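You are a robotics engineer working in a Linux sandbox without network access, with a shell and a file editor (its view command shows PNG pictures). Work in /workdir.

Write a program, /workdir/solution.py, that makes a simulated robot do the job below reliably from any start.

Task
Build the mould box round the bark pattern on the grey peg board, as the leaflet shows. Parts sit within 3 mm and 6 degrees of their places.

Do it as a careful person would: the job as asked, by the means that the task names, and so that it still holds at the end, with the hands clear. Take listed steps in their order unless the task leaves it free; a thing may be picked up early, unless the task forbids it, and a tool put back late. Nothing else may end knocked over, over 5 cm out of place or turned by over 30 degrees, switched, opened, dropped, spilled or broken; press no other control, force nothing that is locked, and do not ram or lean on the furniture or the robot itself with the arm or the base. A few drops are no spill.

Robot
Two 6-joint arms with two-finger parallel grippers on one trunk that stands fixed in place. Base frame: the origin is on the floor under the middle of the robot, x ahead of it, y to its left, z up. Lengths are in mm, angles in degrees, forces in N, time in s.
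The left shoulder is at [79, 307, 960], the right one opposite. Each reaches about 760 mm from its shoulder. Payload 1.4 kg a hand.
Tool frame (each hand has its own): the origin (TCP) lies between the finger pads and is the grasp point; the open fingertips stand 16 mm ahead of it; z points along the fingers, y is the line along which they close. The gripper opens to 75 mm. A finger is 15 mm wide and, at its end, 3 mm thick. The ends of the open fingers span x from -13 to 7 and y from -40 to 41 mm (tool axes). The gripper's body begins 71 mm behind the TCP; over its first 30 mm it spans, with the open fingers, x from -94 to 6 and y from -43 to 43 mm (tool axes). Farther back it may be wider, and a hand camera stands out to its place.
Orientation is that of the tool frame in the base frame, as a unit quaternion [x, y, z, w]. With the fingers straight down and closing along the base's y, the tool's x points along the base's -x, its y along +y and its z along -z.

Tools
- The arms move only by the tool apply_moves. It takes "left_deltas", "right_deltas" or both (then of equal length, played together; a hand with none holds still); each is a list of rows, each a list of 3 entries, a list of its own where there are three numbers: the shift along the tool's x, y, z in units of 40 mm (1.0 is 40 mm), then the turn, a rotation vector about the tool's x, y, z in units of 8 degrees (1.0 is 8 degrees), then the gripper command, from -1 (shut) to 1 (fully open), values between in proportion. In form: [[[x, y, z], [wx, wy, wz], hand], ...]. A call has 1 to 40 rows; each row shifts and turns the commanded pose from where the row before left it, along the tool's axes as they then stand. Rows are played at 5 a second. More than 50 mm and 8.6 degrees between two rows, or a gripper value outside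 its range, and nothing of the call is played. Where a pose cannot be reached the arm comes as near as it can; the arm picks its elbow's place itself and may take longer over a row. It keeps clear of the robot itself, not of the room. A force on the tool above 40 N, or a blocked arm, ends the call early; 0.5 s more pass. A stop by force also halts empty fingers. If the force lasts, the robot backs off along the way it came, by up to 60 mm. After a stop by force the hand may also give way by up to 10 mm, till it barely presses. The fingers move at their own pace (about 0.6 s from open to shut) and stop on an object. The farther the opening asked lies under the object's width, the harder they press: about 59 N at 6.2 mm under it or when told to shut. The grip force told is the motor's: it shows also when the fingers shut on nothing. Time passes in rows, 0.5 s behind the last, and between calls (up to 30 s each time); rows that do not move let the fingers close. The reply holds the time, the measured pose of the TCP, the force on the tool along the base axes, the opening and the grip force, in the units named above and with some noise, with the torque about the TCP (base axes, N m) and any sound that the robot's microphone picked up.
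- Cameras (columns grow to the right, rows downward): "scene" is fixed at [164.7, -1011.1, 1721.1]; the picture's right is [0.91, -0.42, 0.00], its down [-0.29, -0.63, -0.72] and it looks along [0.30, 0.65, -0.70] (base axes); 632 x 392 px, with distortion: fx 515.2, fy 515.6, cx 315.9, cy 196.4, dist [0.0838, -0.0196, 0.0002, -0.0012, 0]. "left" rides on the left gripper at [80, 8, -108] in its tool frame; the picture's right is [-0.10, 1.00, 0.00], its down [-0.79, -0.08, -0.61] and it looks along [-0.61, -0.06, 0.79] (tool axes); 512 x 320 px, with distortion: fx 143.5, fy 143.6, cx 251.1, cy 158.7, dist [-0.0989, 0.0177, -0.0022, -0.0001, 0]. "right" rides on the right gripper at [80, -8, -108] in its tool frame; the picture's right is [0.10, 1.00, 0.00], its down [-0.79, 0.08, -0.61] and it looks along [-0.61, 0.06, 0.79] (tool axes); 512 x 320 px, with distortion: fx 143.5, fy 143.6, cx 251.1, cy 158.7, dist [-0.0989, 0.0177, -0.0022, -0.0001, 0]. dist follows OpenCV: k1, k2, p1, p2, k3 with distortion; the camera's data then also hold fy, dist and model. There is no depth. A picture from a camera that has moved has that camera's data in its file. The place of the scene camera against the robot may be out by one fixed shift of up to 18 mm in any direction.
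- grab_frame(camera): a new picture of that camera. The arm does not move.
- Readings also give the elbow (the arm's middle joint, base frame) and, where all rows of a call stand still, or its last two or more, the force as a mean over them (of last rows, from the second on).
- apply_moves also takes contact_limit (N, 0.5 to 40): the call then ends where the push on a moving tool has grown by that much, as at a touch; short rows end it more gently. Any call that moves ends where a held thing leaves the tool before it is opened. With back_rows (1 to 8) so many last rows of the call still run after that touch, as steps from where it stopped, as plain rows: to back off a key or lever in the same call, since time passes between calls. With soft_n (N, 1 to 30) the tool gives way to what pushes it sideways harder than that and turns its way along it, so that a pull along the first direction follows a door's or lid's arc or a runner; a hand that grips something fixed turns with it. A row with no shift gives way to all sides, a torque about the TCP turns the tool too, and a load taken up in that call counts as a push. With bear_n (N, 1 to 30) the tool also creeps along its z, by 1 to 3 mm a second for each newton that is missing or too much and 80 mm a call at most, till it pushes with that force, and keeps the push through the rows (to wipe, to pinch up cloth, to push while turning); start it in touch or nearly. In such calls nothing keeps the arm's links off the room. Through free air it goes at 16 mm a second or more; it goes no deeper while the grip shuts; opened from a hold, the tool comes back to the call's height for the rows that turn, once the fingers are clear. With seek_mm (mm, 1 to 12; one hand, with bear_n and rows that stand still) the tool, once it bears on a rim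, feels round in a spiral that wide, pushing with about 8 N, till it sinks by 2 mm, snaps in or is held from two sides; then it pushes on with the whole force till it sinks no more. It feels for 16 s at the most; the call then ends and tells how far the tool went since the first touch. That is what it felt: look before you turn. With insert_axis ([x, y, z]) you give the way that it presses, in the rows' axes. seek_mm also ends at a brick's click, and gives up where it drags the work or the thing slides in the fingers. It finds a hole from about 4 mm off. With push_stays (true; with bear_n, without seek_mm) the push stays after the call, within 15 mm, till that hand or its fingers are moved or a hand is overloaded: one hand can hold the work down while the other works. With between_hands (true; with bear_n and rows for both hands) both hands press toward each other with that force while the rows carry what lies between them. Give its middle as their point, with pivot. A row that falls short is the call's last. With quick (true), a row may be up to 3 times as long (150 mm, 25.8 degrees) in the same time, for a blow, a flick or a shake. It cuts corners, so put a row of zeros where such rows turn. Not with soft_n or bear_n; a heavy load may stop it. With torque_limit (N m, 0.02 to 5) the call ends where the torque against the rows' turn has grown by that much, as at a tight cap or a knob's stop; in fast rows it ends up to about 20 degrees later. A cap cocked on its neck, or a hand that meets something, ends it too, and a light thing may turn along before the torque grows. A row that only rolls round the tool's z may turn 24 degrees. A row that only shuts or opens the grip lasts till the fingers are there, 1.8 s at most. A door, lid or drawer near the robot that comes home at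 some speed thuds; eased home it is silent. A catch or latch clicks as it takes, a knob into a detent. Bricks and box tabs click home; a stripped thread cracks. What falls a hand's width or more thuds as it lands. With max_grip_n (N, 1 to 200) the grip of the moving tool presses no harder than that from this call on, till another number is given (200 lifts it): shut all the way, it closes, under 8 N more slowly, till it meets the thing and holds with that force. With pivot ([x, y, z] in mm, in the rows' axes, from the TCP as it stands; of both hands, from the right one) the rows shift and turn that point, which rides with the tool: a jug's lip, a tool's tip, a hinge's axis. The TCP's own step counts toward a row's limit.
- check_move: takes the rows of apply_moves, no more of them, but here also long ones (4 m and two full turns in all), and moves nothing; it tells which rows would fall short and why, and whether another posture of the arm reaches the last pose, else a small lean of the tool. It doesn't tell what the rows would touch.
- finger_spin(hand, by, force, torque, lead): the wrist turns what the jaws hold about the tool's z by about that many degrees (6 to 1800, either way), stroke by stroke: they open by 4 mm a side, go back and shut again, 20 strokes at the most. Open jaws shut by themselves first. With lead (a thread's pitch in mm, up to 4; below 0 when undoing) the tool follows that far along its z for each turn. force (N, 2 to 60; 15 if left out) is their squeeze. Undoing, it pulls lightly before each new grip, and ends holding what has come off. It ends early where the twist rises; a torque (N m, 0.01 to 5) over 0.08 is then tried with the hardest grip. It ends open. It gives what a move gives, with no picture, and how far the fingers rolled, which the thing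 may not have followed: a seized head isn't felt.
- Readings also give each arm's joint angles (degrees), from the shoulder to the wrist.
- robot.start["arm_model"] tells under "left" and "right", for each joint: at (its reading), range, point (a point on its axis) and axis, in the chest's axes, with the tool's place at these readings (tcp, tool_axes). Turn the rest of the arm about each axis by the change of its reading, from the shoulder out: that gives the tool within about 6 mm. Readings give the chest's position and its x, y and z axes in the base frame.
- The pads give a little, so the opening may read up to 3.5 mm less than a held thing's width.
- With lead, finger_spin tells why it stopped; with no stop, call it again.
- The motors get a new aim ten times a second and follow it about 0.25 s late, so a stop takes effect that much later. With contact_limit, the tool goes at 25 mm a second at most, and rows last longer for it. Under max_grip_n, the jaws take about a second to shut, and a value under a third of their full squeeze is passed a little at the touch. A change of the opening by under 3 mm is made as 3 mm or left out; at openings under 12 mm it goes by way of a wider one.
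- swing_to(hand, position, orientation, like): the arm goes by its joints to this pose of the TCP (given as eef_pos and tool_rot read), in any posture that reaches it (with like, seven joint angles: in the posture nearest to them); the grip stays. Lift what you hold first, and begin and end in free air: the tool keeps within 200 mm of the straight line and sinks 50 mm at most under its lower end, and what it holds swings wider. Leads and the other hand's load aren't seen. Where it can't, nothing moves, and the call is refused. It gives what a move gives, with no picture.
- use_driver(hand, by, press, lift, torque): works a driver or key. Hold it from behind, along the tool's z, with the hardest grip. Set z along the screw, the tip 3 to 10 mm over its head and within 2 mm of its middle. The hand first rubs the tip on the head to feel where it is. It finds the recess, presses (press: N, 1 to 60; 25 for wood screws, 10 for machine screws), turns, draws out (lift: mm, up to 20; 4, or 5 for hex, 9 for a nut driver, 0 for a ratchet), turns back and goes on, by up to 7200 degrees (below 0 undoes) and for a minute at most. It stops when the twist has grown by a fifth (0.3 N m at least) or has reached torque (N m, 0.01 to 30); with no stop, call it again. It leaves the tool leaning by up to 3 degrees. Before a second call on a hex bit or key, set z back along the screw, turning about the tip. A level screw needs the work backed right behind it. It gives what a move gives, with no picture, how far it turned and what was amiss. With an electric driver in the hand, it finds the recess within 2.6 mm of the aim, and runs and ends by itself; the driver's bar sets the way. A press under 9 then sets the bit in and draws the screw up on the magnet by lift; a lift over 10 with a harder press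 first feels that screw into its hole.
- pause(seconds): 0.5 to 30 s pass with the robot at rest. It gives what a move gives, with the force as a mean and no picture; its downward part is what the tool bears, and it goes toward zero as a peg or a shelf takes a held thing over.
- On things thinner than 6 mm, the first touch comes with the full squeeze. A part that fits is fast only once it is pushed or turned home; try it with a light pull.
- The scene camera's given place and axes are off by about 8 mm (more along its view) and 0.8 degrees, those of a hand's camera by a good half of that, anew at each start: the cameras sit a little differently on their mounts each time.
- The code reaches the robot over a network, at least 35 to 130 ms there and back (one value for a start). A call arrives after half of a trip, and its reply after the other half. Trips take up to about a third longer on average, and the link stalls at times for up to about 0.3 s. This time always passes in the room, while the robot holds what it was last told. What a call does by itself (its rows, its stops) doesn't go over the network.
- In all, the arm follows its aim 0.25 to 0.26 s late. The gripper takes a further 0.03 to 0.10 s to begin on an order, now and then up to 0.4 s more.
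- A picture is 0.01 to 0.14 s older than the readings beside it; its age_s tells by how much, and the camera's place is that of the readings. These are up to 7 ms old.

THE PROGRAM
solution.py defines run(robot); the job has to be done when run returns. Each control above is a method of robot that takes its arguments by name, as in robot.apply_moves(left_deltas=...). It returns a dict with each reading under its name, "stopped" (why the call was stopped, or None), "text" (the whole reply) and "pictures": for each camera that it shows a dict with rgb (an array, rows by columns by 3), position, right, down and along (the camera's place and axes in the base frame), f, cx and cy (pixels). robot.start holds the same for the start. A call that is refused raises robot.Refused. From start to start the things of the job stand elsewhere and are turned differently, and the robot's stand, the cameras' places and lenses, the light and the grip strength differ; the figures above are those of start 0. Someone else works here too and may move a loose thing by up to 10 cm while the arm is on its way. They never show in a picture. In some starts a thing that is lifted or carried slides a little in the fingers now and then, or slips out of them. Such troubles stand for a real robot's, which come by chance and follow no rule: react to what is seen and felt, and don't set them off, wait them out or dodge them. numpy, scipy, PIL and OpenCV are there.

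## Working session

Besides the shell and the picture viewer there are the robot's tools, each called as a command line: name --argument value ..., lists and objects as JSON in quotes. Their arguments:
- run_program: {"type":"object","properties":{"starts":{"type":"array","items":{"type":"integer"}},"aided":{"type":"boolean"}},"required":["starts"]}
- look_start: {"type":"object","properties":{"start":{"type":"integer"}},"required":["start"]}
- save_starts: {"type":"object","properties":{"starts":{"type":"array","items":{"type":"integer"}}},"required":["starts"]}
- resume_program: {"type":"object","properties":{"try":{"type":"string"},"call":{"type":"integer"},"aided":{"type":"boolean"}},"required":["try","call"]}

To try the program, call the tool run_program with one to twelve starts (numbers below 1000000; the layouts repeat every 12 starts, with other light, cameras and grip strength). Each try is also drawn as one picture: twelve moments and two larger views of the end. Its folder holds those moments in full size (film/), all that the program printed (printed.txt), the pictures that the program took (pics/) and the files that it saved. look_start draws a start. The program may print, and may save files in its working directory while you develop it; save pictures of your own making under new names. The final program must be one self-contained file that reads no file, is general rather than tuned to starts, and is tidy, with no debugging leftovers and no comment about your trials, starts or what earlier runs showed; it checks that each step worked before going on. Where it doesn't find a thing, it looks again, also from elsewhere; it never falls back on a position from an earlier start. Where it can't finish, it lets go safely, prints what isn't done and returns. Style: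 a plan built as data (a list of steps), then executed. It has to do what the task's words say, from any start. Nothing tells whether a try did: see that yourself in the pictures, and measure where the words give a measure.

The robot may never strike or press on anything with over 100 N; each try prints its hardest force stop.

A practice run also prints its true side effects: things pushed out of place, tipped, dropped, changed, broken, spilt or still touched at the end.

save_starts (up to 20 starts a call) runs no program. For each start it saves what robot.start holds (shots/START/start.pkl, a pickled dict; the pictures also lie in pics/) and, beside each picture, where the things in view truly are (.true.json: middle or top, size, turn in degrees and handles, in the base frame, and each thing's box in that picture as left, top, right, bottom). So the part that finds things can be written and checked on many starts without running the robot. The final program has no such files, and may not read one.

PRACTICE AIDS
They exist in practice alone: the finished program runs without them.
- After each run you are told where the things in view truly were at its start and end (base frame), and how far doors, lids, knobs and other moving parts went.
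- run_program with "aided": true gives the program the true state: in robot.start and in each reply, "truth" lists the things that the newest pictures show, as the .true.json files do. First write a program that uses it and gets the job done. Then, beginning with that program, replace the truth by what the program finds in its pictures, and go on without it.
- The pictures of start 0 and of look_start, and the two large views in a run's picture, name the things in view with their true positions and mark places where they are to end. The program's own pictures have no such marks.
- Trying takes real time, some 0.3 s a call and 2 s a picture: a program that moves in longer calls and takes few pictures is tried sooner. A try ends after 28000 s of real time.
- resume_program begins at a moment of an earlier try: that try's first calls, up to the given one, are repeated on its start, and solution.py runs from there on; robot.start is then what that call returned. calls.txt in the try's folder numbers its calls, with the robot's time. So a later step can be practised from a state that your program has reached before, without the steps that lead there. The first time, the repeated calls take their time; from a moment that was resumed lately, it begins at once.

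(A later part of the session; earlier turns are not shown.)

```bash
cd /workdir; sed -n 150,215p runs/028_start98/debug.txt | cut -c1-240
```

```text
[351 528s] PICK post12 right [623.1 -59.6 753.9] yaw -74 tilt 90 pitch 40>40 tcp [33.5 -9.5 27.5] cost 13.4 -> [ 623.1 -209.6  753.9] yaw -94 tilt 90 stage
[356 544s]    votes post12 [ 0.   0.   0.1  0.4  0.  -0.7 -0.3 -0.8]
[356 544s]   pic 71 r board0:0.81 post12:0.50   
[359 548s]    votes post12 [0. 0. 0. 0. 0. 0. 0. 0.]
[359 548s]   pic 72 r board0:0.75 *notchedW3:0.18 post12:0.49   
[359 548s] PRINT Setback: the post does not lie as it seemed to.
[359 548s] PICK post12 right [622.8 -59.6 753.9] yaw 173 tilt 90 pitch 40>40 tcp [ 9.5 33.5 27.5] cost 13.1 -> [ 622.8 -209.6  753.9] yaw 153 tilt 90 stage
[364 564s]   pic 73 r board0:0.81 post12:0.53   
[367 567s]   pic 74 r board0:0.78 post12:0.55   
[368 569s]   settled [-0.   0.  -0.5] rot [ 0.1 -0.1 -0. ] 
[369 578s]   SLID [ 622.8 -179.6  753.9] yaw 157 tilt 90 [([429.0, -2.0, 795.0], 11.0, 0), ([549.0, 122.0, 795.0], -169.0, 0), ([567.0, 24.0, 795.0], 100.0, 0), ([621.0, -27.0, 755.0], 173.0, 90)]
[374 583s]   pic 75 r   
[378 588s]   pic 76 r   
[382 593s]   pic 77 r   
[382 593s]    cands post [30. 30. 66.] 0.0 1.03 0.23 [599.  -46.4 738.7] yaw -13 tilt 0 | 0.96 0.20 [603.4 -23.2 739.4] yaw 180 tilt 0
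[382 593s]    cands post [30. 30. 66.] 0 1.03 0.26 [605.6 -39.8 734.4] yaw -11 tilt 8 | 0.96 0.24 [592.5  -0.8 743.8] yaw -101 tilt 20
[382 593s]    cands post [30. 30. 66.] 20 1.11 0.19 [588.  -16.9 761.7] yaw 168 tilt 2 | 0.91 0.22 [ 678.4 -140.   761.2] yaw -22 tilt 14
[382 593s]    cands post [66. 30. 30.] 0 1.49 0.52 [626.4 -68.3 754.6] yaw 166 tilt 90 | 1.06 0.35 [ 803.4 -157.8  757.1] yaw 112 tilt 90
[382 593s]    cands post [66. 30. 30.] 20 1.14 0.46 [625.  -69.1 757.5] yaw -44 tilt 91 | 1.01 0.32 [ 788.8 -170.5  775.9] yaw 89 tilt 94
[382 593s] ADOPT post12 [627.4 -68.5 754.4] yaw 144 tilt 90
[382 593s]       truth {'centre': [626.0, -36.0, 755.0], 'yaw': 173.0, 'tilt': 90} est centre [631.2 -35.7 754.4]
[382 593s] PICK post12 right [627.4 -68.5 754.4] yaw 144 tilt 90 pitch 40>40 tcp [-33.5   9.5  27.5] cost 9.7 -> [ 523.5 -128.5  754.4] yaw 124 tilt 90 stage
[386 620s]    votes post12 [ 0.   0.9 -0.6  0.  -0.3 -0.6  0.4 -1.1]
[386 620s]   pic 78 r board0:0.84 post12:0.46   
[389 623s]    votes post12 [0. 0. 0. 0. 0. 0. 0. 0.]
[389 623s]   pic 79 r board0:0.77 post12:0.54   
[389 623s] PRINT Setback: the post does not lie as it seemed to.
[389 623s] PICK post12 left [628.  -68.7 754.3] yaw 174 tilt 90 pitch 40>40 tcp [ 9.5 33.5 38.5] cost 9.5 -> [ 472.2 -158.7  754.3] yaw 174 tilt 90 stage
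[396 650s]    votes post12 [ 0.  -0.1  0.  -0.4  0.   0.6  0.1  0. ]
[396 650s]   pic 80 l post12:0.52   
[399 653s]    votes post12 [ 0.  -0.4 -0.3 -1.5 -0.2  0.9  0.1  0. ]
[399 653s]   pic 81 l board0:0.93 post12:0.77   
[401 656s]   settled [-0.1  0.3 -1.4] rot [-0.1  0.   0.2] 
[402 664s]   SLID [ 503.3 -140.7  754.3] yaw 174 tilt 90 [([429.0, -2.0, 795.0], 11.0, 0), ([549.0, 122.0, 795.0], -169.0, 0), ([567.0, 24.0, 795.0], 100.0, 0), ([626.0, -36.0, 755.0], 173.0, 90)]
[409 676s]   pic 82 r *board0:0.13 *pattern6:0.10 *post9:0.13 *post10:0.18 *post11:0.12   
[413 681s]   pic 83 r *board0:0.09 *pattern6:0.17 *post9:0.26 *post10:0.15   
[417 685s]   pic 84 r *board0:0.29 *pattern6:0.27   
[417 685s]    cands post [30. 30. 66.] 0.0 0.90 0.29 [543.9 -28.  739.1] yaw -98 tilt 0 | 0.96 0.21 [ 582.2 -110.4  738.2] yaw 176 tilt 0
[417 685s]    cands post [30. 30. 66.] 0 0.96 0.25 [ 581.  -112.4  738.7] yaw -6 tilt 15 | 0.90 0.25 [555.  -30.5 733.4] yaw -86 tilt 11
[417 685s]    cands post [30. 30. 66.] 20 1.25 0.63 [410.7 -22.5 761. ] yaw 13 tilt 2 | 1.06 0.59 [530.9 106.2 761.9] yaw -168 tilt 5
[417 685s]    cands post [66. 30. 30.] 0 1.30 0.45 [584.2 -94.  756.1] yaw -68 tilt 92 | 1.06 0.36 [384.8   2.6 749.4] yaw -169 tilt 90
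[417 685s]    cands post [66. 30. 30.] 20 1.03 0.35 [ 789.2 -173.7  780.4] yaw -76 tilt 91 | 0.93 0.32 [566.4 -27.7 766.7] yaw 6 tilt 86
[417 685s] ADOPT post12 [411.2 -20.8 761.1] yaw 14 tilt 2
[417 685s]       truth {'centre': [405.0, -22.0, 795.0], 'yaw': 13.0, 'tilt': 0} est centre [409.9 -21.2 794.1]
[417 685s] PICK post12 left [411.2 -20.8 761.1] yaw 14 tilt 2 pitch 27>25 tcp [-4.6  0.  66. ] cost 4.5 -> [414.4  96.2 761. ] yaw -79 tilt 0 seat
[423 709s]   pic 85 l board0:0.71/s18 post12:0.44   
[426 714s]   pic 86 l board0:0.82 post12:0.49   
[434 723s]   settled [ 0.4 -0.1 -0.1] rot [-0.1 -0.5  0.1] 
[435 724s]   hold 29.6 [-0.4  0.3 -0.1  0.1  0.3 -0.1]
[438 727s]   pic 87 l board0:0.86 *post9:0.12 post12:0.65  inhand [-0.1 -0.1 -1.  -0.1  0.6  0.3] err [-0.3  0.1  1.4] tilt 2/1
[443 737s]   watch (array([ 312.9, -109.4,  862.2]), '248')
[446 738s]   pic 88 l board0:0.87,0.74 *post9:-,0.11 post12:0.72,0.77  inhand [-0.5  0.1 -1.8  0.1  1.8  0.3] err [-0.9  1.6  2.3] tilt 2/2
[450 743s]   pic 90 l board0:0.84,0.73 *post9:0.08,0.11 post12:0.70,0.61  inhand [-0.5  0.1 -1.8  0.1  1.9  0.3] err [-0.3  0.7  1.2] tilt 1/2
[453 747s]   settled [-0.4  0.3  0.5] rot [-0.1 -0.3 -0. ] 
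[454 749s]   pressed [ 0.1 -0.1 -0.6] lag [-0.1  0.3  0.2 -0.4 -0.3  0.1] F [0.0, 0.3, 1.4] open 29.6
[455 750s]   pressed [ 0.7  0.3 10.4] lag [-0.3  1.7  0.9 -2.2 -0.3  0.1] F [1.1, -0.5, 7.1] open 29.6
[461 755s]   pic 92 l board0:0.83,0.76 *post9:0.17,0.13 post12:0.66,0.57   
[461 755s] BERTH [468.2  41.2 739. ] yaw 11 tilt 0 -> [468.2  41.2 739. ] yaw 11 tilt 0
[461 755s]   SEATED post12 [-0.2 -0.1  1.6  0.  -0.7  0.3]
[461 755s] PICK notchedW4 left [569.1 227.9 746.3] yaw -25 tilt 2 pitch 25>25 tcp [ 0.  0. 34.] cost 2.2 -> [399.6  27.6 761.1] yaw -79 tilt 0 seat
[468 771s]   pic 94 l board0:0.91 notchedW4:0.83 *post9:0.08   
[471 773s]   pic 95 l board0:0.91 notchedW4:0.75   
[475 778s]   settled [ 0.2 -0.1  1.1] rot [ 0.1 -0.3 -0.2] 
[476 780s]   hold 8.2 [ 0.4 -0.8  0.9  0.1  0.2  0.1]
[479 782s]   pic 96 l board0:0.91 ?notchedW4:0.76  inhand [-0.3 -0.1  1.   0.2  0.3 -0.4] err [1.  0.4 1.4] tilt 1/0
[484 791s]   watch (array([ 417.5, -143.3,  859.4]), '212')
```

```bash
cd /workdir; cat src/g_planning.py
```

```text
# -------------------------------------------------------------------------- planning

X, Y, Z = np.eye(3)


class Part:
    """How a kind of part is taken and seated.

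    sites: (point, closing direction, width, how far the TCP stays back from the point, cost).
    turn: the least turn about z that leaves it fit for its seat; grasps of one family differ only by such turns.
    depth: how far it sinks into its seat.  play: how closely the seat holds it.
    sides: how it can be set down.  flip: the pose that is as good upside down, if there is one.
    """

    def __init__(self, sites, turn, depth, play, sides=SIDES, flip=None):
        self.depth, self.play, self.sides = depth, play, sides
        self.same = np.array([pose(turn=rz(angle)) @ T for T in [EYE, flip][:1 + (flip is not None)]
                              for angle in range(0, 360, turn)])
        grasps, families = [], {}
        for (point, closing, width, back, cost), side, angle in product(sites, (1, -1), range(0, 360, 5)):
            y = side * closing
            z = twist(np.r_[0, 0, 0, y * angle])[:3, :3] @ np.cross(y, X if y[2] else Z)
            grasp = pose(point - back * z, np.c_[np.cross(y, z), y, z])
            family = min(map(tuple, np.rint(self.same @ grasp * 96.7).reshape(-1, 16).tolist()))
            grasps.append((grasp, width, cost, families.setdefault(family, len(grasps))))
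        self.grasps, self.widths, self.costs, self.families = map(np.array, zip(*grasps))

    def kin(self, moves):
        """The moves, each with every grasp of its family."""
        return [replace(move, grasp=grasp) for move in moves for grasp in self.grasps[self.families == move.family]]


def pin_part(head):
    sites = [((0, 0, z), rz(a)[:, 1], head, back, cost) for a in range(0, 180, 15)
             for z, back, cost in ((60, 3, 0), (61, 8, 0.4), (64, 8, 1.2), (60, 12, 1.6), (60, 15, 9), (60, 17, 12))]
    return Part(sites, 15, PIN_NECK, [1.2, 1.2, 1, 2, 2, 30], sides=SIDES[2:4])


def wall_part(faces, edges, flip=None):
    sites = [((x, 0, z), Y, 9, 0, abs(x) / 30 + abs(z - 34) / 12) for x, z in faces]
    sites += [((x, 0, 31), Z, 62, back, 3 + back / 10 + abs(x) / 30) for x in edges for back in (13.5, 16)]
    return Part(sites, 180, 66, [0.7, 0.4, 0.15, 0.5, 0.15, 0.5], flip=flip)


PARTS = {
    "pattern": Part([((0, 0, z), Y, 52, 16, z / 5 - 1) for z in (4.5, 6, 8)], 180, 8, [0.6, 0.6, 0.2, 0.3, 0.3, 1]),
    "post": Part([((0, 0, z), rz(angle)[:, 0], width, back, (abs(z - 36) + back) / 14 + 14 * (width > 30))
                  for angle, width in ((0, 30), (90, 30), (45, 41), (135, 42.5))
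                  for z, back in ((36, 0), (50, 0), (57, 0), (57, 6), (56, 11), (46, 6), (33, 6), (20, 6))],
                 360, 22, [0.35, 0.35, 0.15, 0.25, 0.25, 1.3]),
    "notched wall": wall_part([(0, 34), (0, 45), (0, 50), (-12, 51), (12, 51), *product((-22, 22), (36, 53))],
                              (-27, 27)),
    "long wall": wall_part(product((-30, 0, 30), (8, 15, 31, 47, 54)), (-25, 0, 25), pose([0, 0, 62], rx(180))),
    "bridge": Part([((x, 0, z), Y, 24, 10, abs(x) / 30 + z / 5 - 2) for x in (-50, -25, 0, 25, 50)
                    for z in (11, 13)], 180, 8, [1.2, 0.7, 0.3, 0.4, 0.2, 0.5]),
    "sprue pin": pin_part(21.5),
    "vent pin": pin_part(13.5),
}
PEG_HANDLES = Part([((x, y, 37), axis, 10, back, back / 8) for x, y in PEGS for axis in (X, Y) for back in (6, 9)],
                   360, 0, None)
ROOM_TO_TAKE, ROOM_TO_LEAVE, FOOT_RADIUS = 22, 14, 100
DETOUR, SETBACK = 5, 8
# The bench beside the table and the things on it: how far beyond the table's edge, and how much higher.
BENCH = np.array([[24, 140], [85, 220]])


def top_holds(rest, size):
    """Where the fingertips can stand on a part that rests so, to draw it along."""
    spans = np.where(size[:2] < size[:2].max(), 0.45, 0.32) * size[:2]
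    holds = Part([((0, 0, size[2] + 5.5), way, 1 / (abs(way[:2]) / spans).max(), 17, 0)
                  for way in (rz(angle)[:, 0] for angle in range(0, 180, 15))], 180, 0, None)
    holds.grasps = inv(rest) @ holds.grasps
    return holds


@cache
def hand_points(hand, opening):
    """Points on the hand in the tool's frame, and the room each of them needs."""
    fingers, opening = [], min(opening, FULL_OPENING)
    for z in (16, 11, 5, -2, -10, -20, -30, -42, -56, -70):
        thick = np.interp(-z, -FINGER_OUTER[:, 2], FINGER_OUTER[:, 1])
        for x, y in product(np.linspace(z - 20, 7, 3 + (20 - z) // 10), (0, thick)):
            fingers += [(x, side * (opening / 2 + y), z, 0 if z > -15 else 2) for side in (-1, 1)]
    body = np.r_[box_points([[-94, -48, -100], [6, 48, -71]], 14), box_points([[-74, -30, -200], [-14, 30, -100]], 20)]
    camera = apply(camera_mount(hand), [0, 0, -14])
    stalk = np.linspace(camera, [-14, 0, -140], 5)
    points = np.r_[fingers, np.c_[body, np.full(len(body), 7)], np.c_[stalk, [26, 14, 14, 14, 14]]]
    return points[:, :3], points[:, 3]


def arm_points(arm, joints):
    """Points on a whole arm, and the room each of them needs."""
    (_, upper, elbow, fore, wrist, _), _, tool = joint_frames(arm.hand, joints)
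    links = np.r_[np.linspace(upper, elbow, 7), np.linspace(elbow, fore, 7), [wrist]]
    points, needs = hand_points(arm.hand, FULL_OPENING)
    return np.r_[links, apply(tool, points)[::-3]], np.r_[np.full(len(links), 62), needs[::-3] + 8]


def from_above(tools):
    """Whether the fingers point downward and close on the level."""
    return (tools[..., 2, 2] < -0.4) & (abs(tools[..., 2, 1]) < 0.15)


def posture_cost(arm, tools, rise):
    """How awkward tool poses are; endless where the arm cannot get there from the rise above."""
    above = tools.copy()
    above[..., 2, 3] += rise
    margin = np.minimum(arm.margin(tools), arm.margin(above))
    pitch = np.arctan2(-tools[..., 2, 0], -tools[..., 2, 2]) / DEG
    cost = np.where(pitch > 15, (pitch - 15) / 25, (15 - pitch) / 22) ** 2 + 12 / np.maximum(margin, 1)
    cost = cost + SETBACK * arm.setbacks_near(tools)
    return np.where((margin > 3) & (tools[..., 2, 2] < -0.4), cost, np.inf)


def displaced(T, shifts, turns):
    """T shifted in every direction on the table, and turned."""
    return [(shift, turn, pose(T[:3, 3] + shift * rz(way)[:, 0], rz(turn) @ T[:3, :3]))
            for shift, way, turn in product(shifts, range(0, 360, 15), turns) if shift or not way]


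@dataclass
class Move:
    """One grasp of a thing by one arm, and the pose that it takes the thing to."""
    cost: float
    thing: Thing = None
    arm: Arm = None
    grasp: np.ndarray = None
    width: float = None
    family: int = None
    target: np.ndarray = None
    seats: bool = False

    def dearer(self, cost, **changes):
        return replace(self, cost=self.cost + cost, **changes)


NO_MOVE = Move(199)


def cheapest(moves):
    return min(moves + [NO_MOVE], key=lambda move: move.cost)


class Planner:
    """Chooses grasps; where no single one serves, the part is set down and taken anew."""

    def __init__(self, eyes):
        self.world, self.arms, self.bare = eyes.world, eyes.arms, eyes.bare
        self.table, self.table_end = self.world.table, eyes.table_end()
        self.standing = [(thing, self.world.pose(thing)) for thing in self.world.things if thing.stands]
        self.free_room = cache(self.free_room)

    def with_parts(self, kind_and_poses):
        """A planner for the time when these parts stand there too."""
        planner = copy(self)
        planner.standing = self.standing + [(Thing(kind, None), T) for kind, T in kind_and_poses]
        return planner

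    def without(self, things):
        planner = copy(self)
        planner.standing = [item for item in self.standing if item[0] not in things]
        return planner

    def loose_parts(self):
        """The parts that could be set aside; the vent pin stands only in its block."""
        return [thing for thing in self.world.of_kind(*PARTS)
                if thing.stands and thing.seat is None and thing.kind != "vent pin"]

    def crowding(self, move, T, spare):
        """The cost of the little room round the hand as it comes down on the thing at T."""
        tool = T @ move.grasp
        points, needs = hand_points(move.arm.hand, move.width + spare)
        tips = hand_points(move.arm.hand, move.width + 4)[0][points[:, 2] > 0]
        points = np.concatenate([apply(tool, points), apply(raised(tool, 22), points), apply(raised(tool, 1), tips)])
        needs = np.r_[needs, needs, np.zeros(len(tips))]
        height = points[:, 2] - needs - self.table
        beside = np.maximum(self.table_end + BENCH[:, :1] - points[:, 1] - needs / 2, height - BENCH[:, 1:])
        points, needs, room = points[height < 125], needs[height < 125], min(height.min() + 1, beside.min())
        for thing, place in [(move.thing, T)] + [item for item in self.standing if item[0] is not move.thing]:
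            if room > 2 and len(points) and norm(place[:2, 3] - tool[:2, 3]) < 280:
                room = min(room, (distance(points, place, thing.shape.boxes) - needs).min() + 3 * (place is T))
        return np.inf if room < 2 else 5 / min(room, 10) - 0.5

    def grasps(self, thing, T, rise, spare, most=None, part=None):
        """The grasps of a thing at T that an arm reaches with room to spare, the best first."""
        part, moves = part or PARTS.get(thing.kind, PEG_HANDLES), []
        tools = T @ part.grasps
        level = abs(tools[:, 2, 1]) < abs(tools[:, 2, 1]).min() + 0.15
        for arm in self.arms:
            costs = np.where(level, posture_cost(arm, tools, rise) + part.costs / 2, np.inf)
            fair = costs - SETBACK * arm.setbacks_near(tools) < 16
            moves += [Move(costs[g], thing, arm, part.grasps[g], part.widths[g], part.families[g])
                      for g in np.argsort(costs)[:most] if fair[g]]
        for move in moves:
            move.cost += self.crowding(move, T, spare)
        return sorted((move for move in moves if move.cost < np.inf), key=lambda move: move.cost)

    def takes(self, thing, most=None):
        return self.grasps(thing, self.world.pose(thing), 30, ROOM_TO_TAKE, most)

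    def leaves(self, thing, seat, most=350):
        return self.grasps(thing, seat, PARTS[thing.kind].depth + 10, ROOM_TO_LEAVE, most)

    def route(self, takes, leaves, seat):
        """The best first move from these ways to take a thing to these ways to seat it."""
        if not takes or not leaves:
            return NO_MOVE
        best = {(leave.arm, leave.family): leave for leave in reversed(leaves)}
        moves = [take.dearer(leave.cost, target=seat @ leave.grasp @ inv(take.grasp), seats=True)
                 for take in takes if (leave := best.get((take.arm, take.family)))]
        if cheapest(moves).cost > takes[0].cost + leaves[0].cost + DETOUR + 3:
            moves += self.detours(takes, leaves)
        return cheapest(moves)

    def next_move(self, things, seats):
        """Pairs things of one kind with open seats, and begins with the pair that the others would hinder most."""
        takes, leaves = [self.takes(thing) for thing in things], [self.leaves(things[0], seat) for seat in seats]
        moves = [[self.route(take, leave, seat) for leave, seat in zip(leaves, seats)] for take in takes]
        ranked = []
        for t, s in zip(*linear_sum_assignment([[move.cost for move in row] for row in moves])):
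            if moves[t][s] is not NO_MOVE:
                later = self.with_parts([(things[t].kind, seat) for seat in seats if seat is not seats[s]])
                before = takes[t][0].cost + leaves[s][0].cost
                after = cheapest(later.takes(things[t], 350)).cost + cheapest(later.leaves(things[t], seats[s])).cost
                ranked.append((before - after + moves[t][s].cost / 10, moves[t][s]))
        return min(ranked + [(np.inf, NO_MOVE)], key=lambda item: item[0])[1]

    def onward(self, held, seats, may_seat):
        """Where a thing can go as it is now held: to one of the seats, or else to the table for a new grasp."""
        part, held = PARTS[held.thing.kind], replace(held, cost=0, grasp=inv(held.thing.local), seats=False)
        move = cheapest([replace(held, target=T, seats=True, cost=self.crowding(held, T, ROOM_TO_LEAVE)
                                 + posture_cost(held.arm, T @ held.grasp, part.depth + 10))
                         for seat in seats for T in seat @ part.same if may_seat])
        leaves = [leave for seat in seats for leave in self.leaves(held.thing, seat)]
        if move.cost > 16 and leaves:
            move = cheapest([move] + self.detours([held], leaves))
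        if move is NO_MOVE:
            return self.put_aside([held], part.sides + (self.world.pose(held.thing)[:3, :3],), np.zeros((1, 3)))
        return move

    def put_aside(self, takes, sides, avoid):
        """The easiest way to set a thing down far from some points, on one of the sides (the earlier the better)."""
        stages, room = zip(*(self.free_spots(takes[0].thing.shape, side, 3) for side in sides))
        places, (costs, take) = np.concatenate(stages), self.easiest(takes, stages)
        away = norm(places[:, None, :2, 3] - avoid[:, :2]).min(1)
        total = costs + np.concatenate([cost + 3 * k for k, cost in enumerate(room)]) + (150 / away) ** 3
        moves = [replace(take[k], target=places[k], cost=total[k]) for k in np.argsort(total)[:60]]
        return cheapest([move.dearer(self.crowding(move, move.target, ROOM_TO_TAKE)) for move in moves])

    def clear_away(self, things, avoid):
        """The easiest move that takes one of the things, as it stands, away from some points."""
        return cheapest([self.put_aside(takes[:40], [self.world.pose(thing)[:3, :3]], avoid)
                         for thing in things if (takes := self.takes(thing))])

    def make_way(self, things, seats):
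        """Sets aside a loose part that bars the way to the things or to their seats."""
        for thing in things:
            others = [other for other in self.loose_parts() if other is not thing]
            free, ends = self.without(others), []
            for seat in seats:
                takes, leaves = free.takes(thing), free.leaves(thing, seat)
                if (move := free.route(takes, leaves, seat)) is not NO_MOVE:
                    ends = [(move, self.world.pose(thing), ROOM_TO_TAKE),
                            (move, move.target, ROOM_TO_LEAVE) if move.seats else (leaves[0], seat, ROOM_TO_LEAVE)]
                    break
            barring = [other for other in others
                       if any(self.without(set(others) - {other}).crowding(*end) == np.inf for end in ends)]
            hands = [apply(T @ move.grasp, BULGES) for move, T, _ in ends] + [T[None, :3, 3] for T in seats]
            if (move := self.clear_away(barring, np.concatenate(hands))) is not NO_MOVE:
                return move
        return NO_MOVE

    def detours(self, takes, leaves):
        """Good first moves by way of the table; a part that has fallen over may need three such stops."""
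        thing = takes[0].thing
        part, standing = PARTS[thing.kind], upright(self.world.pose(thing))
        sides = part.sides[:1] if standing and upright(part.sides[0]) else part.sides
        stages, room = zip(*(self.free_spots(thing.shape, side, 2 if len(sides) == 1 else 4) for side in sides))
        places, room = np.concatenate(stages), np.concatenate(room) + DETOUR
        best = {(leave.arm, leave.family): leave for leave in sorted(leaves, key=lambda leave: -leave.cost)}
        nexts = part.kin(replace(leave, thing=thing) for leave in best.values())
        turns = [Move(part.costs[g] / 2, thing, arm, part.grasps[g], part.widths[g], g)
                 for arm in self.arms for g in np.unique(part.families)[::2]]
        onward, after = self.easiest(nexts, stages)
        for _ in range(0 if standing else 2):
            further = [turn.dearer((self.stage_costs(turn, stages) + onward + room).min(initial=np.inf))
                       for turn in turns]
            onward, after = self.easiest(nexts + part.kin(move for move in further if move.cost < np.inf), stages)
        there, take = self.easiest(takes, stages)
        total, moves = there + onward + room, []
        for k in np.argsort(total)[:1500]:
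            if len(moves) > 30 or total[k] == np.inf:
                break
            cost = total[k] + self.crowding(take[k], places[k], ROOM_TO_LEAVE)
            cost += self.crowding(after[k], places[k], ROOM_TO_TAKE)
            if cost < np.inf:
                moves.append(replace(take[k], cost=cost, target=places[k]))
        return moves

    def stage_costs(self, move, stages):
        """What a move costs with its thing at each of the poses, which come in one group for each side."""
        points, needs = hand_points(move.arm.hand, move.width + ROOM_TO_TAKE)

        def costs(places):
            tool = places[0] @ move.grasp if len(places) else EYE
            if from_above(tool) and (apply(tool, points)[:, 2] - needs).min() > self.table + 1:
                return posture_cost(move.arm, places @ move.grasp, 35)
            return np.full(len(places), np.inf)

        return move.cost + np.concatenate([costs(places) for places in stages])

    def easiest(self, moves, stages):
        """For each of the poses: the least that one of the moves costs there, and that move."""
        least, chosen = np.inf, 0
        for k, move in enumerate(moves):
            costs = self.stage_costs(move, stages)
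            least, chosen = np.minimum(least, costs), np.where(costs < least, k, chosen)
        return least, [moves[k] for k in chosen]

    def free_room(self):
        """A grid on the table, and the distance from each of its points to anything but bare table."""
        grid = level_grid(range(260, 640, 10), range(-420, 260, 10), self.table)
        points = grid.reshape(-1, 3)
        free = self.bare(points)
        for thing, T in self.standing:
            free &= np.min([distance(points + z * UP, T, thing.shape.boxes) for z in (8, 30)], 0) > 6
        free = np.pad(free.reshape(grid.shape[:2]), 1).astype(np.uint8)
        return grid, 10 * cv2.distanceTransform(free, cv2.DIST_L2, 5)

    def free_spots(self, shape, side, stride):
        """Poses on the table with room round a part on that side, and a cost for little room or a narrow stand."""
        grid, room = self.free_room()
        spots = grid[::stride, ::stride][room[1:-1:stride, 1:-1:stride] > 20]
        rest, size = shape.resting(side)
        places = np.reshape([pose(p, rz(yaw)) @ rest for p in spots for yaw in range(0, 360, 15)], (-1, 4, 4))
        body = np.einsum("kij,nj->kni", places[:, :2, :3], shape.skin[::3]) + places[:, None, :2, 3]
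        cells = np.clip(np.rint((body - grid[0, 0, :2]) / 10).astype(int) + 1, 0, np.array(room.shape[::-1]) - 1)
        gap = room[cells[..., 1], cells[..., 0]].min(1)
        return places[gap > 15], 40 / gap[gap > 15] + size[2] / size[:2].min() / 6

    def seat_grasps(self, board, wanted):
        """For each wanted seat: the tool poses there, in the board's frame, their costs and their rise."""
        planner, found, frame = copy(self), [], inv(self.world.pose(board))
        planner.standing = [item for item in self.standing if item[0] in self.world.assembly(board)[0]]
        for kind, seats in wanted:
            part, thing = PARTS[kind], Thing(kind, None)
            for seat in seats:
                tools = seat @ part.grasps
                usable = np.nonzero(from_above(tools))[0]
                moves = [Move(0, thing, self.arms[0], part.grasps[g], part.widths[g]) for g in usable]
                costs = [planner.crowding(move, seat, ROOM_TO_LEAVE) for move in moves]
                found.append((frame @ tools[usable], costs + part.costs[usable] / 2, part.depth + 10))
            planner = planner.with_parts([(kind, seat) for seat in seats])
        return found

    def swept(self, thing, target):
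        """Points that a thing passes over as it is drawn to a target, and the things that stand there."""
        now, group = self.world.pose(thing), self.world.assembly(thing)[0]
        heights = apply(now, thing.shape.skin)[:, 2]
        foot = thing.shape.skin[heights < heights.min() + 4]
        parts = np.linspace(0, 1, int(norm(target[:3, 3] - now[:3, 3]) / 25) + 4)[1:]
        points = np.concatenate([apply(between(now, target, part), foot) for part in parts])
        points[:, 2] = self.table + 8
        return points, [other for other, T in self.standing
                        if other not in group and distance(points, T, other.shape.boxes).min() < 6]

    def clearing(self, thing, target):
        """The cost of clearing the way for a thing that is drawn to a target."""
        points, barring = self.swept(thing, target)
        if set(barring) - set(self.loose_parts()) or points[:, 1].max() > self.table_end + 10:
            return np.inf
        points = points[np.min([distance(points, T, other.shape.boxes) for other, T in self.standing], 0) > 22]
        return np.inf if len(points) and self.bare(points - 8 * UP).mean() < 0.8 else 2.5 * len(barring)

    def berth(self, board, home, wanted):
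        """Where the board should stand for its seats to be in reach: here, or within 42 mm and 26 degrees of home."""
        now, grasps = self.world.pose(board), self.seat_grasps(board, wanted)

        def hardest(T):
            return max([min((posture_cost(arm, T @ tools, rise) + costs).min() for arm in self.arms)
                        for tools, costs, rise in grasps], default=0)

        if hardest(now) < 5.5:
            return now
        options = [(hardest(T) + shift / 35 + abs(turn) / 16, T)
                   for shift, turn, T in displaced(home, (0, 22, 33, 42), (-26, -20, -13, 0, 13, 20, 26))]
        best, berth = 22, now
        for cost, T in sorted(options, key=lambda option: option[0]):
            if cost < best and (cost := cost + self.clearing(board, T)) < best:
                best, berth = cost, T
        return berth

    def slide(self, thing):
        """Draws a flat part that no hand can take, by the fingertips on its top, to where one can."""
        now, best = self.world.pose(thing), NO_MOVE
        rest, size = thing.shape.resting(side_up(now))
        if size[2] > 1.3 * size[:2].min() or (now @ inv(rest))[2, 3] > self.table + 6 or self.takes(thing):
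            return NO_MOVE
        holds = self.grasps(thing, now, 30, 0, part=top_holds(rest, size))[:80]
        for shift, turn, T in displaced(now, range(30, 260, 30), (0, -20, 20)) if holds else ():
            effort = shift / 50 + abs(turn) / 20
            if effort + holds[0].cost < best.cost and self.clearing(thing, T) == 0:
                effort += cheapest(self.grasps(thing, T, 30, ROOM_TO_TAKE + 10, most=10)).cost
                moves = [hold.dearer(effort + posture_cost(hold.arm, T @ hold.grasp, 30), target=T) for hold in holds]
                moves = [move.dearer(self.crowding(move, T, 0)) for move in moves if move.cost < best.cost]
                best = cheapest([best] + moves)
        return best

    def handle(self, board, berth):
        """The grasp of a peg by which the board follows most readily to its berth."""
        now = self.world.pose(board)
        dx, dy, *_, turn = untwist(inv(now) @ berth)
        sweep, moves = FOOT_RADIUS * turn * DEG, []
        for move in self.takes(board):
            x, y = move.grasp[:2, 3]
            lever = (FOOT_RADIUS * sweep - x * dy + y * dx) / norm([dx, dy, sweep])
            moves.append(move.dearer(abs(lever) / 12 + posture_cost(move.arm, berth @ move.grasp, 30), target=berth))
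        return cheapest(moves)
```

```bash
cd /workdir; cat src/h_finding.py; sed -n 395,404p runs/028_start98/calls.txt | cut -c1-300
```

```text
# -------------------------------------------------------------------- finding things

CELL = 2.5
MAP = level_grid(np.arange(190, 840, CELL), np.arange(-640, 440, CELL), 0)
FIRST_SPREAD = np.diag(np.square([8, 8, 10, 3, 3, 3]))
SEARCH_SPREAD = np.diag(np.square([3, 3, 0.7, 0.4, 0.4, 4]))
FALLEN_SPREAD = np.diag(np.square([5, 5, 4, 6, 6, 6]))
VIEW_SPREAD = np.diag(np.square([0.8, 0.8, 0.8, 0.5, 0.5, 0.5]))


def outline_matches(layers, length, width):
    """Where a rectangle suits the colour and edge layers of a map: scores and poses, the best first."""
    reach = int((np.hypot(length, width) / 2 + 12) / CELL)
    grid = np.stack(np.meshgrid(*[np.arange(-reach, reach + 1) * CELL] * 2), -1)
    yaws, scores = np.arange(0, 90 if length == width else 180, 4 if length > 60 else 10), []
    for yaw in yaws:
        beyond = abs(grid @ rz(yaw)[:2, :2]) - [length / 2, width / 2]
        outside = beyond.max(-1)
        inside, ring, rim = (m / m.sum() for m in (outside < 0, abs(outside - 7) < 3, np.exp(-(outside / 2) ** 2)))
        rim *= np.sign(beyond[..., 0] - beyond[..., 1])
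        kernels = inside - ring / 2, 2 * rim * np.cos(2 * yaw * DEG), 2 * rim * np.sin(2 * yaw * DEG)
        scores.append(sum(cv2.filter2D(layer, -1, kernel.astype(np.float32), borderType=cv2.BORDER_CONSTANT)
                          for layer, kernel in zip(layers, kernels)))
    best, yaw = np.max(scores, 0), yaws[np.argmax(scores, 0)]
    peaks = np.argwhere((best == cv2.dilate(best, np.ones((13, 13)))) & (best > 0.2))
    return sorted(((best[i, j], pose(MAP[i, j], rz(yaw[i, j]))) for i, j in peaks), key=lambda match: -match[0])


@dataclass
class Candidate:
    """A pose for a lost thing, and how well its outline and its edges suit the views."""
    score: float
    merit: float
    pose: np.ndarray

    @property
    def rank(self):
        return min(self.score, 1.2) + 2 * self.merit


class Finder:
    """Finds things anywhere on the table by the colour and outline of their upper face, then by all their edges."""

    def __init__(self, eyes):
        self.eyes, self.world = eyes, eyes.world

    def closeness(self, view, points, mask=None):
        """The pixels of points in a view, and how much the view is worth for them."""
        camera = self.world.pose(view)
        local = apply(inv(camera), points)
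        uv, seen = view.shows(local, mask)
        away = norm(local)
        steep = np.clip((camera[2, 3] - points[..., 2]) / away - 0.3, 0, 1)
        return uv, seen * steep * (250 / away) ** 2

    def unhidden(self, view, thing, height):
        """The pixels in which no other known thing hides a level plane."""
        mask, camera = view.free.astype(np.uint8), self.world.pose(view)
        for place, boxes in self.world.blockers(view, [thing]):
            for limits in boxes:
                corners = apply(camera @ place, list(product(*limits.T)))
                local = apply(inv(camera), np.maximum(corners, [-np.inf, -np.inf, height]))
                if corners[:, 2].max() > height - 3 and local[:, 2].min() > 20:
                    cv2.fillConvexPoly(mask, cv2.convexHull(np.rint(view.project(local)).astype(np.int32)), 0)
        return mask > 0

    def overhead(self, views, thing, height):
        """The views laid onto a level plane: how the colour matches, and the edges' doubled directions."""
        layers, total = 0, 0.08
        for view in views:
            uv, worth = self.closeness(view, MAP + height * UP, self.unhidden(view, thing, height))
            colour = sample(view.colour, uv)
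            down, across = np.gradient(blur(colour, 0.7), axis=(0, 1))
            size = np.sqrt((across ** 2 + down ** 2).sum(-1))
            edge = ((across + 1j * down) ** 2).sum(-1) / (size * (size + 0.05) + 1e-9)
            layers = layers + worth * np.array([LOOKS[thing.kind].match(colour), edge.real, edge.imag])
            total = total + worth
        return (layers / total).astype(np.float32)

    def calibrate(self, views, board):
        """Finds the board in each of an arm's views alone, however wrong its model still is, and learns from it."""
        world, (*size, height) = self.world, rests(board.kind)[0][0]
        matches = [(score, view, inv(world.pose(view)) @ raised(T, world.table)) for view in views
                   for score, T in outline_matches(self.overhead([view], board, world.table + height), *size)[:1]]
        locked = False
        for score, view, guess in sorted(matches, key=lambda match: -match[0]):
            if (world.relative(board, view)[0].T @ guess)[0, 0] < 0:
                guess = guess @ pose(turn=rz(180))
            fit = score > 0.85 and fit_pose(Sight(view, []), board.shape, guess, FIRST_SPREAD)
            if fit and fit.support > SURE_FIT:
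                world.begin(view)
                if (board.lost or not world.absorb(board, view, fit)) and not locked:
                    T = world.pose(view) @ fit.pose
                    world.put(board, pose([*T[:2, 3], world.table], rz(heading(T[:3, 0]))), on_table(60, 20))
                    board.lost = not world.absorb(board, view, fit)
                locked = not board.lost
        return locked

    def try_poses(self, views, thing, poses, spread):
        """Fits a thing about poses that fill the same room, in the best views; gives the best merit and its pose."""
        world, (group, shape) = self.world, self.world.assembly(thing)
        worth = [self.closeness(view, apply(poses[0], shape.corners))[1].mean() for view in views]
        views = [views[k] for k in np.argsort(worth)[:-5:-1] if worth[k] > 0.02]
        sights = [Sight(view, world.blockers(view, group)) for view in views]
        frames = [inv(world.pose(view)) for view in views]

        def rated(T):
            fits = [refine_pose(sight, shape, frame @ T, frame @ T, VIEW_SPREAD)
                    for sight, frame in zip(sights, frames)]
            counts = np.sqrt([len(fit.points) for fit in fits if fit])
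            return counts @ [fit.support for fit in fits if fit] / (counts.sum() + 2) + 0.015 * upright(T), T

        def searched(T, scale):
            within = scale ** 2 * seen_from(pose(-T[:3, :3] @ shape.middle, T[:3, :3]), spread)
            return T @ search_pose(sights, shape, [frame @ T for frame in frames], within, np.random.default_rng(0))[0]

        move = searched(poses[0], 1) @ inv(poses[0])
        first = sorted((rated(move @ T) for T in poses), key=lambda item: -item[0])[:4]
        return max((rated(searched(T, 0.4)) for _, T in first), key=lambda item: item[0])

    def taken(self, thing, T):
        """Whether another thing is known to be where this one would be."""
        core = apply(T, (thing.shape.skin + thing.shape.middle) / 2)
        return any(np.mean(distance(core, self.world.pose(other), other.shape.boxes) < 2) > 0.35
                   for other in self.world.things if other.stands)

    def on_the_table(self, thing, T):
        """Whether the table or other things are all round a pose, as they are not round a picture on the leaflet."""
        ring = np.c_[circle(thing.shape.diagonal + 10, *apply(T, thing.shape.middle)[:2]),
                     np.full(16, self.world.table)]
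        known = [distance(ring + 8 * UP, self.world.pose(other), other.shape.boxes) < 8
                 for other in self.world.things if other.stands]
        return np.any(known + [self.eyes.bare(ring)], 0).mean() > 0.4

    def candidates(self, views, thing, size, poses, lift, spread, most):
        """Fits a thing wherever its upper face seems to show, when it rests in one of the poses on a level plane."""
        floor, former, found = self.world.table + lift, self.world.pose(thing), []
        for score, T in outline_matches(self.overhead(views, thing, floor + size[2]), *size[:2]):
            T = raised(T, floor) @ pose(turn=rz(180 * (T[:3, 0] @ former[:3, 0] < 0)))
            if score > 0.5 and len(found) < most and not self.taken(thing, T @ poses[0]):
                found.append(Candidate(score, *self.try_poses(views, thing, T @ poses, spread)))
        return found

    def find(self, views, kind, hints=(), fallen=False):
        """Places the lost things of a kind that the views show: at a hint, as they usually stand, or else fallen."""
        lost = [thing for thing in self.world.of_kind(kind) if thing.lost]
        if not lost:
            return
        thing, (size, poses), most = lost[0], rests(kind)[0], len(lost) + 3
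        found = [Candidate(0.9, *self.try_poses(views, thing, T @ twins(kind), SEARCH_SPREAD))
                 for T in hints if not self.taken(thing, T)]
        standing = list(filter(upright, poses))
        found += self.candidates(views, thing, size, standing, LOOKS[kind].holder, SEARCH_SPREAD, most)
        if fallen and kind in PARTS and sum(candidate.merit > CLEAR_FIT for candidate in found) < len(lost):
            for (size, poses), lift in product(rests(kind), (0, 20)):
                found += self.candidates(views, thing, size, poses, lift, FALLEN_SPREAD, most - 1)
        for candidate in sorted(found, key=lambda candidate: -candidate.rank):
            if lost and candidate.merit > 0.38 and candidate.rank > 1.65 and not self.taken(thing, candidate.pose):
                if not fallen or self.on_the_table(thing, candidate.pose):
                    self.adopt(views, lost.pop(0), candidate.pose)

    def adopt(self, views, thing, T):
        """Puts a thing at a pose, level and on the table if it nearly is, and refines that in all the views."""
        world, shape = self.world, thing.shape
        if "pin" in thing.kind and thing.kind in PARTS:
            T = T @ pose(turn=rz(heading(T[2, :3])))
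        rest, spread = shape.resting(side_up(T))[0], [2, 2, 3, 3, 3, 3]
        if angle_between(rest[2, :3], T[2, :3]) < 4 + shape.slope * (not upright(T)):
            foot = T @ inv(rest)
            lift = foot[2, 3] - world.table
            on_top = lift > 4 + 4 * (thing.kind not in PARTS) or upright(T) and LOOKS[thing.kind].holder
            T = pose(foot[:3, 3] - lift * UP * (not on_top), rz(heading(foot[:3, 0]))) @ rest
            spread = [2, 2, 3, 1, 1, 2] if on_top else [2, 2, 0.4, 0.3, 0.3, 2]
        world.put(thing, T, seen_from(pose(-T[:3, :3] @ shape.middle, T[:3, :3]), np.diag(np.square(spread))))
        thing.votes = np.zeros(len(twins(thing.kind)))
        self.refine(views, thing)

    def refine(self, views, thing):
        for view in views:
            self.world.begin(view)
            self.eyes.track([view], thing)
        thing.misses = 0


395 650.5 s pause
396 650.5 s grab_frame
397 652.1 s apply_moves
398 653.1 s pause
399 653.2 s grab_frame
400 655.2 s apply_moves
401 656.2 s apply_moves
402 664.9 s apply_moves
403 666.0 s apply_moves
404 670.2 s apply_moves
```

```bash
cd /workdir; cat x/dbg.py; sed -n 292,345p runs/028_start102/calls.txt | tr '\n' ';'; ls runs/028_start102 runs/028_start102/film; cat show.py | head -50
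```

```text
# ======== development only
import pickle,time,traceback
wrapped=lambda a,period=360:(a+period/2)%period-period/2
np.set_printoptions(precision=1,suppress=True,linewidth=170)
KIND={'peg board':'board','corner post':'post','long mould wall':'long wall','notched mould wall':'notched wall','bark pattern':'pattern','wooden bridge':'bridge','sprue pin':'sprue pin','vent pin':'vent pin','pin block':'pin block','wall rack':'rack'}
class Tap:
    def __init__(s,r): s.r=r;s.start=r.start;s.Refused=r.Refused;s.n=0;s.pics=[];s.truth=None;s.last=None;s.clock=0
    def __getattr__(s,name):
        def f(**k):
            try: o=getattr(s.r,name)(**k);s.n+=1
            except s.Refused as e: log('   REFUSED',name,str(e)[:200]);raise
            if name=='grab_frame': s.truth=o.get('truth');s.pics.append((o['pictures'][k['camera']],s.truth,s.n))
            else:
                s.last=o;s.clock=o.get('clock',0)
                x=[l for l in o['text'].split('\n') if 'sound' in l or 'heard' in l or 'click' in l or 'thud' in l or 'short' in l]
                if x or o['stopped']: log('   !!',o['stopped'],x)
            return o
        return f
TAP=None;LOGF=open('debug.txt','w');PICS=[];T0=time.time()
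def log(*a): print('[%d %ds]'%(TAP.n,TAP.clock),*a,file=LOGF,flush=True)
_print=print
def print(*a,**k):
    if not k: log('PRINT',*a)
    _print(*a,**k)
def wrap(cls,name,before=None,after=None):
    f=getattr(cls,name)
    def g(s,*a,**k):
        if before: before(s,*a,**k)
        r=f(s,*a,**k)
        if after: after(s,r,*a,**k)
        return r
    setattr(cls,name,g)
def short(t): return t.kind.replace(' wall','W').replace(' pin','')+str(t.slot.start//6-18)
def show(T): return '%s yaw %.0f tilt %.0f'%(T[:3,3],heading(T[:3,0]),angle_between(T[:3,2],UP))
FITS={}
def _keep(thing,fits,slack):
    for v,r in fits.items(): FITS[v,thing]=(r.support,slack,len(r.points),r.points.uv.astype(np.float16),r.weights>0.3)
wrap(Eyes,'fits',after=lambda s,r,views,thing,move=EYE,slack=0.0:not slack and _keep(thing,r,0))
wrap(Eyes,'accept',after=lambda s,r,thing,fits,slack=0.0:r and _keep(thing,fits,slack))
def _photo(s,views,arms):
    FITS.clear()
    for v,(pic,truth,n) in zip(views,TAP.pics[-len(views):]):
        p=dict(pic);p['rgb']=cv2.imencode('.png',p['rgb'])[1];v.index=len(PICS)
        PICS.append(dict(h=v.arm.hand,pic=p,joints=v.joints,lag=v.lag,opening=v.opening,truth=truth,call=n,load=v.arm.load and v.arm.load.kind,hands=v.hands))
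    TAP.pics.clear()
wrap(Eyes,'photograph',after=_photo)
def _look(s,r,arms,*a,**k):
    w=s.world;vs=s.views[-len(arms):]
    for v in vs:
        e=PICS[v.index];e['fits']=[(t.kind,)+f for (u,t),f in FITS.items() if u is v];e['world']=[(t.kind,w.relative(t,v)[0],t.lost) for t in w.things];e['camera']=w.pose(v);e['table']=w.table;e['mount']=w.mount(v.arm.hand)
    def one(t,ok):
        F=[FITS.get((v,t)) for v in vs];sl=max([f[1] for f in F if f]+[0])
        if any(F) and (ok is False or sl or t in a and len(a)<5 or t.held): return '%s%s:%s%s '%({True:'',False:'*',None:'?'}[ok],short(t),','.join('%.2f'%f[0] if f else '-' for f in F),'/s%d'%sl if sl else '')
        return ''
    L=[t for t in w.things if t.held];tail=''
    T=[t for v in vs for t in PICS[v.index]['truth'] or []]
    if L and T:
        c=[t for t in T if KIND.get(t['name'])==L[0].kind];b=[t for t in T if t['name']=='peg board']
        if c and b:
            t=min(c,key=lambda t:norm(np.array(t['centre'])-w.pose(L[0])[:3,3]));B=pose([*b[0]['centre'][:2],740],rz(b[0]['yaw']));E=w.relative(L[0],w.of_kind('board')[0])[0]
            if abs(wrapped(b[0]['yaw']-heading(w.pose(w.things[0])[:3,0])))>90: B=B@pose(turn=rz(180))
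            tail='err %s tilt %.0f/%.0f'%(apply(E,L[0].shape.middle)-apply(inv(B),t['centre']),angle_between(E[:3,2],UP),t['tilt'])
    log('  pic',vs[0].index,vs[0].arm.hand[0],''.join(one(t,ok) for t,ok in r.items()),('inhand %s'%untwist(L[0].local@GRASP[0])) if L else '',tail)
wrap(Eyes,'look',after=_look)
GRASP=[EYE]
def pitch(tl): return np.degrees(np.arctan2(-tl[2,0],-tl[2,2]))
def _pick(s,m):
    G=m.grasp;GRASP[0]=G
    log('PICK',short(m.thing),m.arm.hand,show(s.world.pose(m.thing)),'pitch %.0f>%.0f'%(pitch(s.world.pose(m.thing)@G),pitch(m.target@G)),'tcp',G[:3,3],'cost %.1f'%m.cost,'->',show(m.target),'seat' if m.seats else 'stage')
wrap(Builder,'approach',before=lambda s,m,spare:_pick(s,m))
wrap(Builder,'slide',after=lambda s,r,m:log('  SLID',show(s.world.pose(m.thing)),[(x['centre'],x['yaw'],x['tilt']) for x in TAP.truth or [] if KIND.get(x['name'])==m.thing.kind]))
wrap(Planner,'berth',after=lambda s,r,b,h,w:log('BERTH',show(s.world.pose(b)),'->',show(r)))
wrap(Planner,'onward',after=lambda s,m,*a:log('ONWARD',m.cost,m.target is not None and show(m.target),m.seats))
wrap(Builder,'grasp',after=lambda s,r,m:log('  hold',m.arm.opening,untwist(s.world.relative(m.thing,m.arm)[0]@m.grasp)))
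wrap(Builder,'expect',after=lambda s,r,*t:s.drags and log('    board',show(s.world.pose(s.board)),'tool',show(s.traffic.worker.tool),[(x['centre'],x['yaw'],x['tilt']) for x in TAP.truth or [] if x['name']=='peg board']))
def _settle(s,r,goal,point=(0,0,0),**k): log('  settled',apply(s.tool,point)-apply(goal,point),'rot',untwist(inv(goal)@s.tool)[3:],'STRAINED' if s.strained else '')
wrap(Arm,'settle',after=_settle)
wrap(Arm,'swing',after=lambda s,r,*a:s.strained and log('  SWING STRAINED',s.lag))
wrap(Traffic,'watch',after=lambda s,r,tools:log('  watch',s.watcher and (s.watcher.tool[:3,3],'%.0f'%norm((s.watcher.tool@camera_mount(s.watcher.hand)-tools[0])[:3,3]))))
def _fasten(s,t,seat,play): log('  SEATED',short(t),untwist(inv(seat)@s.relative(t,t.parent)[0]))
wrap(World,'fasten',before=_fasten)
def _line(s,r,goal,**k):
    if k.get('learn') is False: log('  pressed',s.tool[:3,3]-goal[:3,3],'lag',s.lag,'F',TAP.last[s.hand+'_force'],'open',s.opening)
wrap(Arm,'line',after=_line)
def _cands(s,r,views,thing,size,poses,lift,*a):
    if len(PICS)>14: log('   cands',thing.kind,np.array(size),lift,' | '.join('%.2f %.2f %s'%(c.score,c.merit,show(c.pose)) for c in sorted(r,key=lambda c:-c.rank)[:2]))
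wrap(Finder,'candidates',after=_cands)
def _adopt(s,r,views,t,T):
    log('ADOPT',short(t),show(s.world.pose(t)))
    if len(PICS)>14:
        c=[x for e in PICS[-3:] for x in e['truth'] or [] if KIND.get(x['name'])==t.kind]
        if c: log('      truth',{k:v for k,v in min(c,key=lambda x:norm(np.array(x['centre'])-T[:3,3])).items() if k in('centre','yaw','tilt')},'est centre',apply(s.world.pose(t),t.shape.middle))
wrap(Finder,'adopt',after=_adopt)
def _vote(s,r,t,f):
    if t.votes[1:].max()>0.3 or not t.votes.any(): log('   votes',short(t),t.votes)
wrap(Eyes,'vote',after=_vote)
_run=run
def run(robot):
    global TAP
    TAP=Tap(robot)
    try: _run(TAP)
    except Exception: print(traceback.format_exc()[-900:])
    log('END real %.0f'%(time.time()-T0),len(PICS),'pics');pickle.dump(PICS,open('pics.pkl','wb'))
292 445.3 s swing_to;293 446.4 s pause;294 446.4 s grab_frame;295 446.5 s grab_frame;296 450.3 s apply_moves;297 451.4 s pause;298 451.4 s grab_frame;299 451.5 s grab_frame;300 453.4 s apply_moves;301 454.3 s apply_moves;302 455.3 s apply_moves;303 456.3 s apply_moves;304 457.2 s apply_moves;305 458.2 s apply_moves;306 459.2 s apply_moves;307 460.1 s apply_moves;308 461.1 s apply_moves;309 462.0 s apply_moves;310 463.0 s apply_moves;311 464.0 s apply_moves;312 464.9 s apply_moves;313 466.3 s apply_moves;314 468.1 s apply_moves;315 469.1 s pause;316 469.2 s grab_frame;317 469.2 s grab_frame;318 471.1 s apply_moves;319 472.2 s apply_moves;320 473.3 s pause;321 473.4 s grab_frame;322 473.4 s grab_frame;323 478.9 s apply_moves;324 483.4 s apply_moves;325 484.1 s swing_to;326 485.7 s apply_moves;327 486.6 s apply_moves;328 487.4 s swing_to;329 490.2 s apply_moves;330 491.0 s swing_to;331 492.0 s pause;332 492.1 s grab_frame;333 492.1 s grab_frame;334 501.5 s apply_moves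;335 502.5 s pause;336 502.6 s grab_frame;337 502.6 s grab_frame;338 505.4 s apply_moves;339 509.8 s apply_moves;340 510.5 s swing_to;341 511.9 s apply_moves;342 513.1 s apply_moves;343 513.9 s swing_to;344 516.5 s apply_moves;345 517.3 s swing_to;runs/028_start102:
calls.txt
debug.txt
film
film.png
pics
pics.pkl
printed.txt
solution.py

runs/028_start102/film:
00_0s.png
01_34s.png
02_72s.png
03_144s.png
04_205s.png
05_311s.png
06_387s.png
07_541s.png
08_744s.png
09_919s.png
10_1076s.png
11_1252s.png
"""show.py RUN i[:kind[:n]] ... : pictures of a run with the logged fits"""
from dev import *
def load(run):
    d=sorted(glob.glob(f'/workdir/runs/{run}*'),key=len)[0]
    P=pickle.load(open(d+'/pics.pkl','rb'))
    for e in P:
        if e['pic']['rgb'].ndim<3: e['pic']['rgb']=cv2.imdecode(e['pic']['rgb'],1)
    return P
def mkview(e):
    a=FakeArm(e['h']);a.joints,a.lag,a.opening,a.load=e['joints'],e['lag'],e['opening'],None
    return View(e['pic'],a)
def zoom(e,c,w,size=480,dots=True,gam=.8,model=False):
    k=size/w;M=np.array([[k,0,size/2-k*c[0]],[0,k,size/2-k*c[1]]]);im=cv2.warpAffine(e['pic']['rgb'][...,::-1].astype(np.float32),M,(size,size),flags=cv2.INTER_CUBIC)
    im=np.ascontiguousarray((255*np.clip(im/max(np.percentile(im,99.5),1),0,1)**gam).astype(np.uint8))
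    if dots:
        for f in e.get('fits',[]):
            for u,ok in zip(f[4].astype(float),f[5]): cv2.circle(im,tuple(int(round(a)) for a in M@[*u,1]),1 if k>3 else 0,(0,255,0) if ok else (255,0,255),-1)
    return im
def full(e,k=1.25):
    im=cv2.resize(e['pic']['rgb'][...,::-1],None,fx=k,fy=k,interpolation=cv2.INTER_CUBIC).astype(np.float32)
    im=np.ascontiguousarray((255*np.clip(im/max(np.percentile(im,99.5),1),0,1)**.8).astype(np.uint8))
    for f in e.get('fits',[]):
        for u,ok in zip(f[4].astype(float),f[5]): cv2.circle(im,tuple(int(round(a)) for a in (u+.5)*k-.5),0,(0,255,0) if ok else (255,0,255),-1)
    return im
if __name__=='__main__':
    P=load(sys.argv[1]);ims=[]
    for a in sys.argv[2:]:
        a=a.split(':');e=P[int(a[0])]
        if len(a)==1: ims.append(lab(full(e),a[0]));continue
        if a[1][0].isdigit():
            x,y,w=map(float,a[1].split(','));ims+=[lab(zoom(e,(x,y),w,420,d),a[0]) for d in ((0,1) if len(a)==2 else (int(a[2]),))];continue
        fs=[f for f in e['fits'] if f[0].startswith(a[1])];fs.sort(key=lambda f:-f[3]);f=fs[int(a[2]) if len(a)>2 else 0];uv=f[4].astype(float)
        ims+=[lab(zoom(e,(uv.min(0)+uv.max(0))/2,(uv.max(0)-uv.min(0)).max()+24,420,d),'%s %.2f'%(a[0],f[1])) for d in (0,1)]
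    mont(ims,2 if max(i.shape[1] for i in ims)>500 else 4 if len(ims)>3 else len(ims))
```

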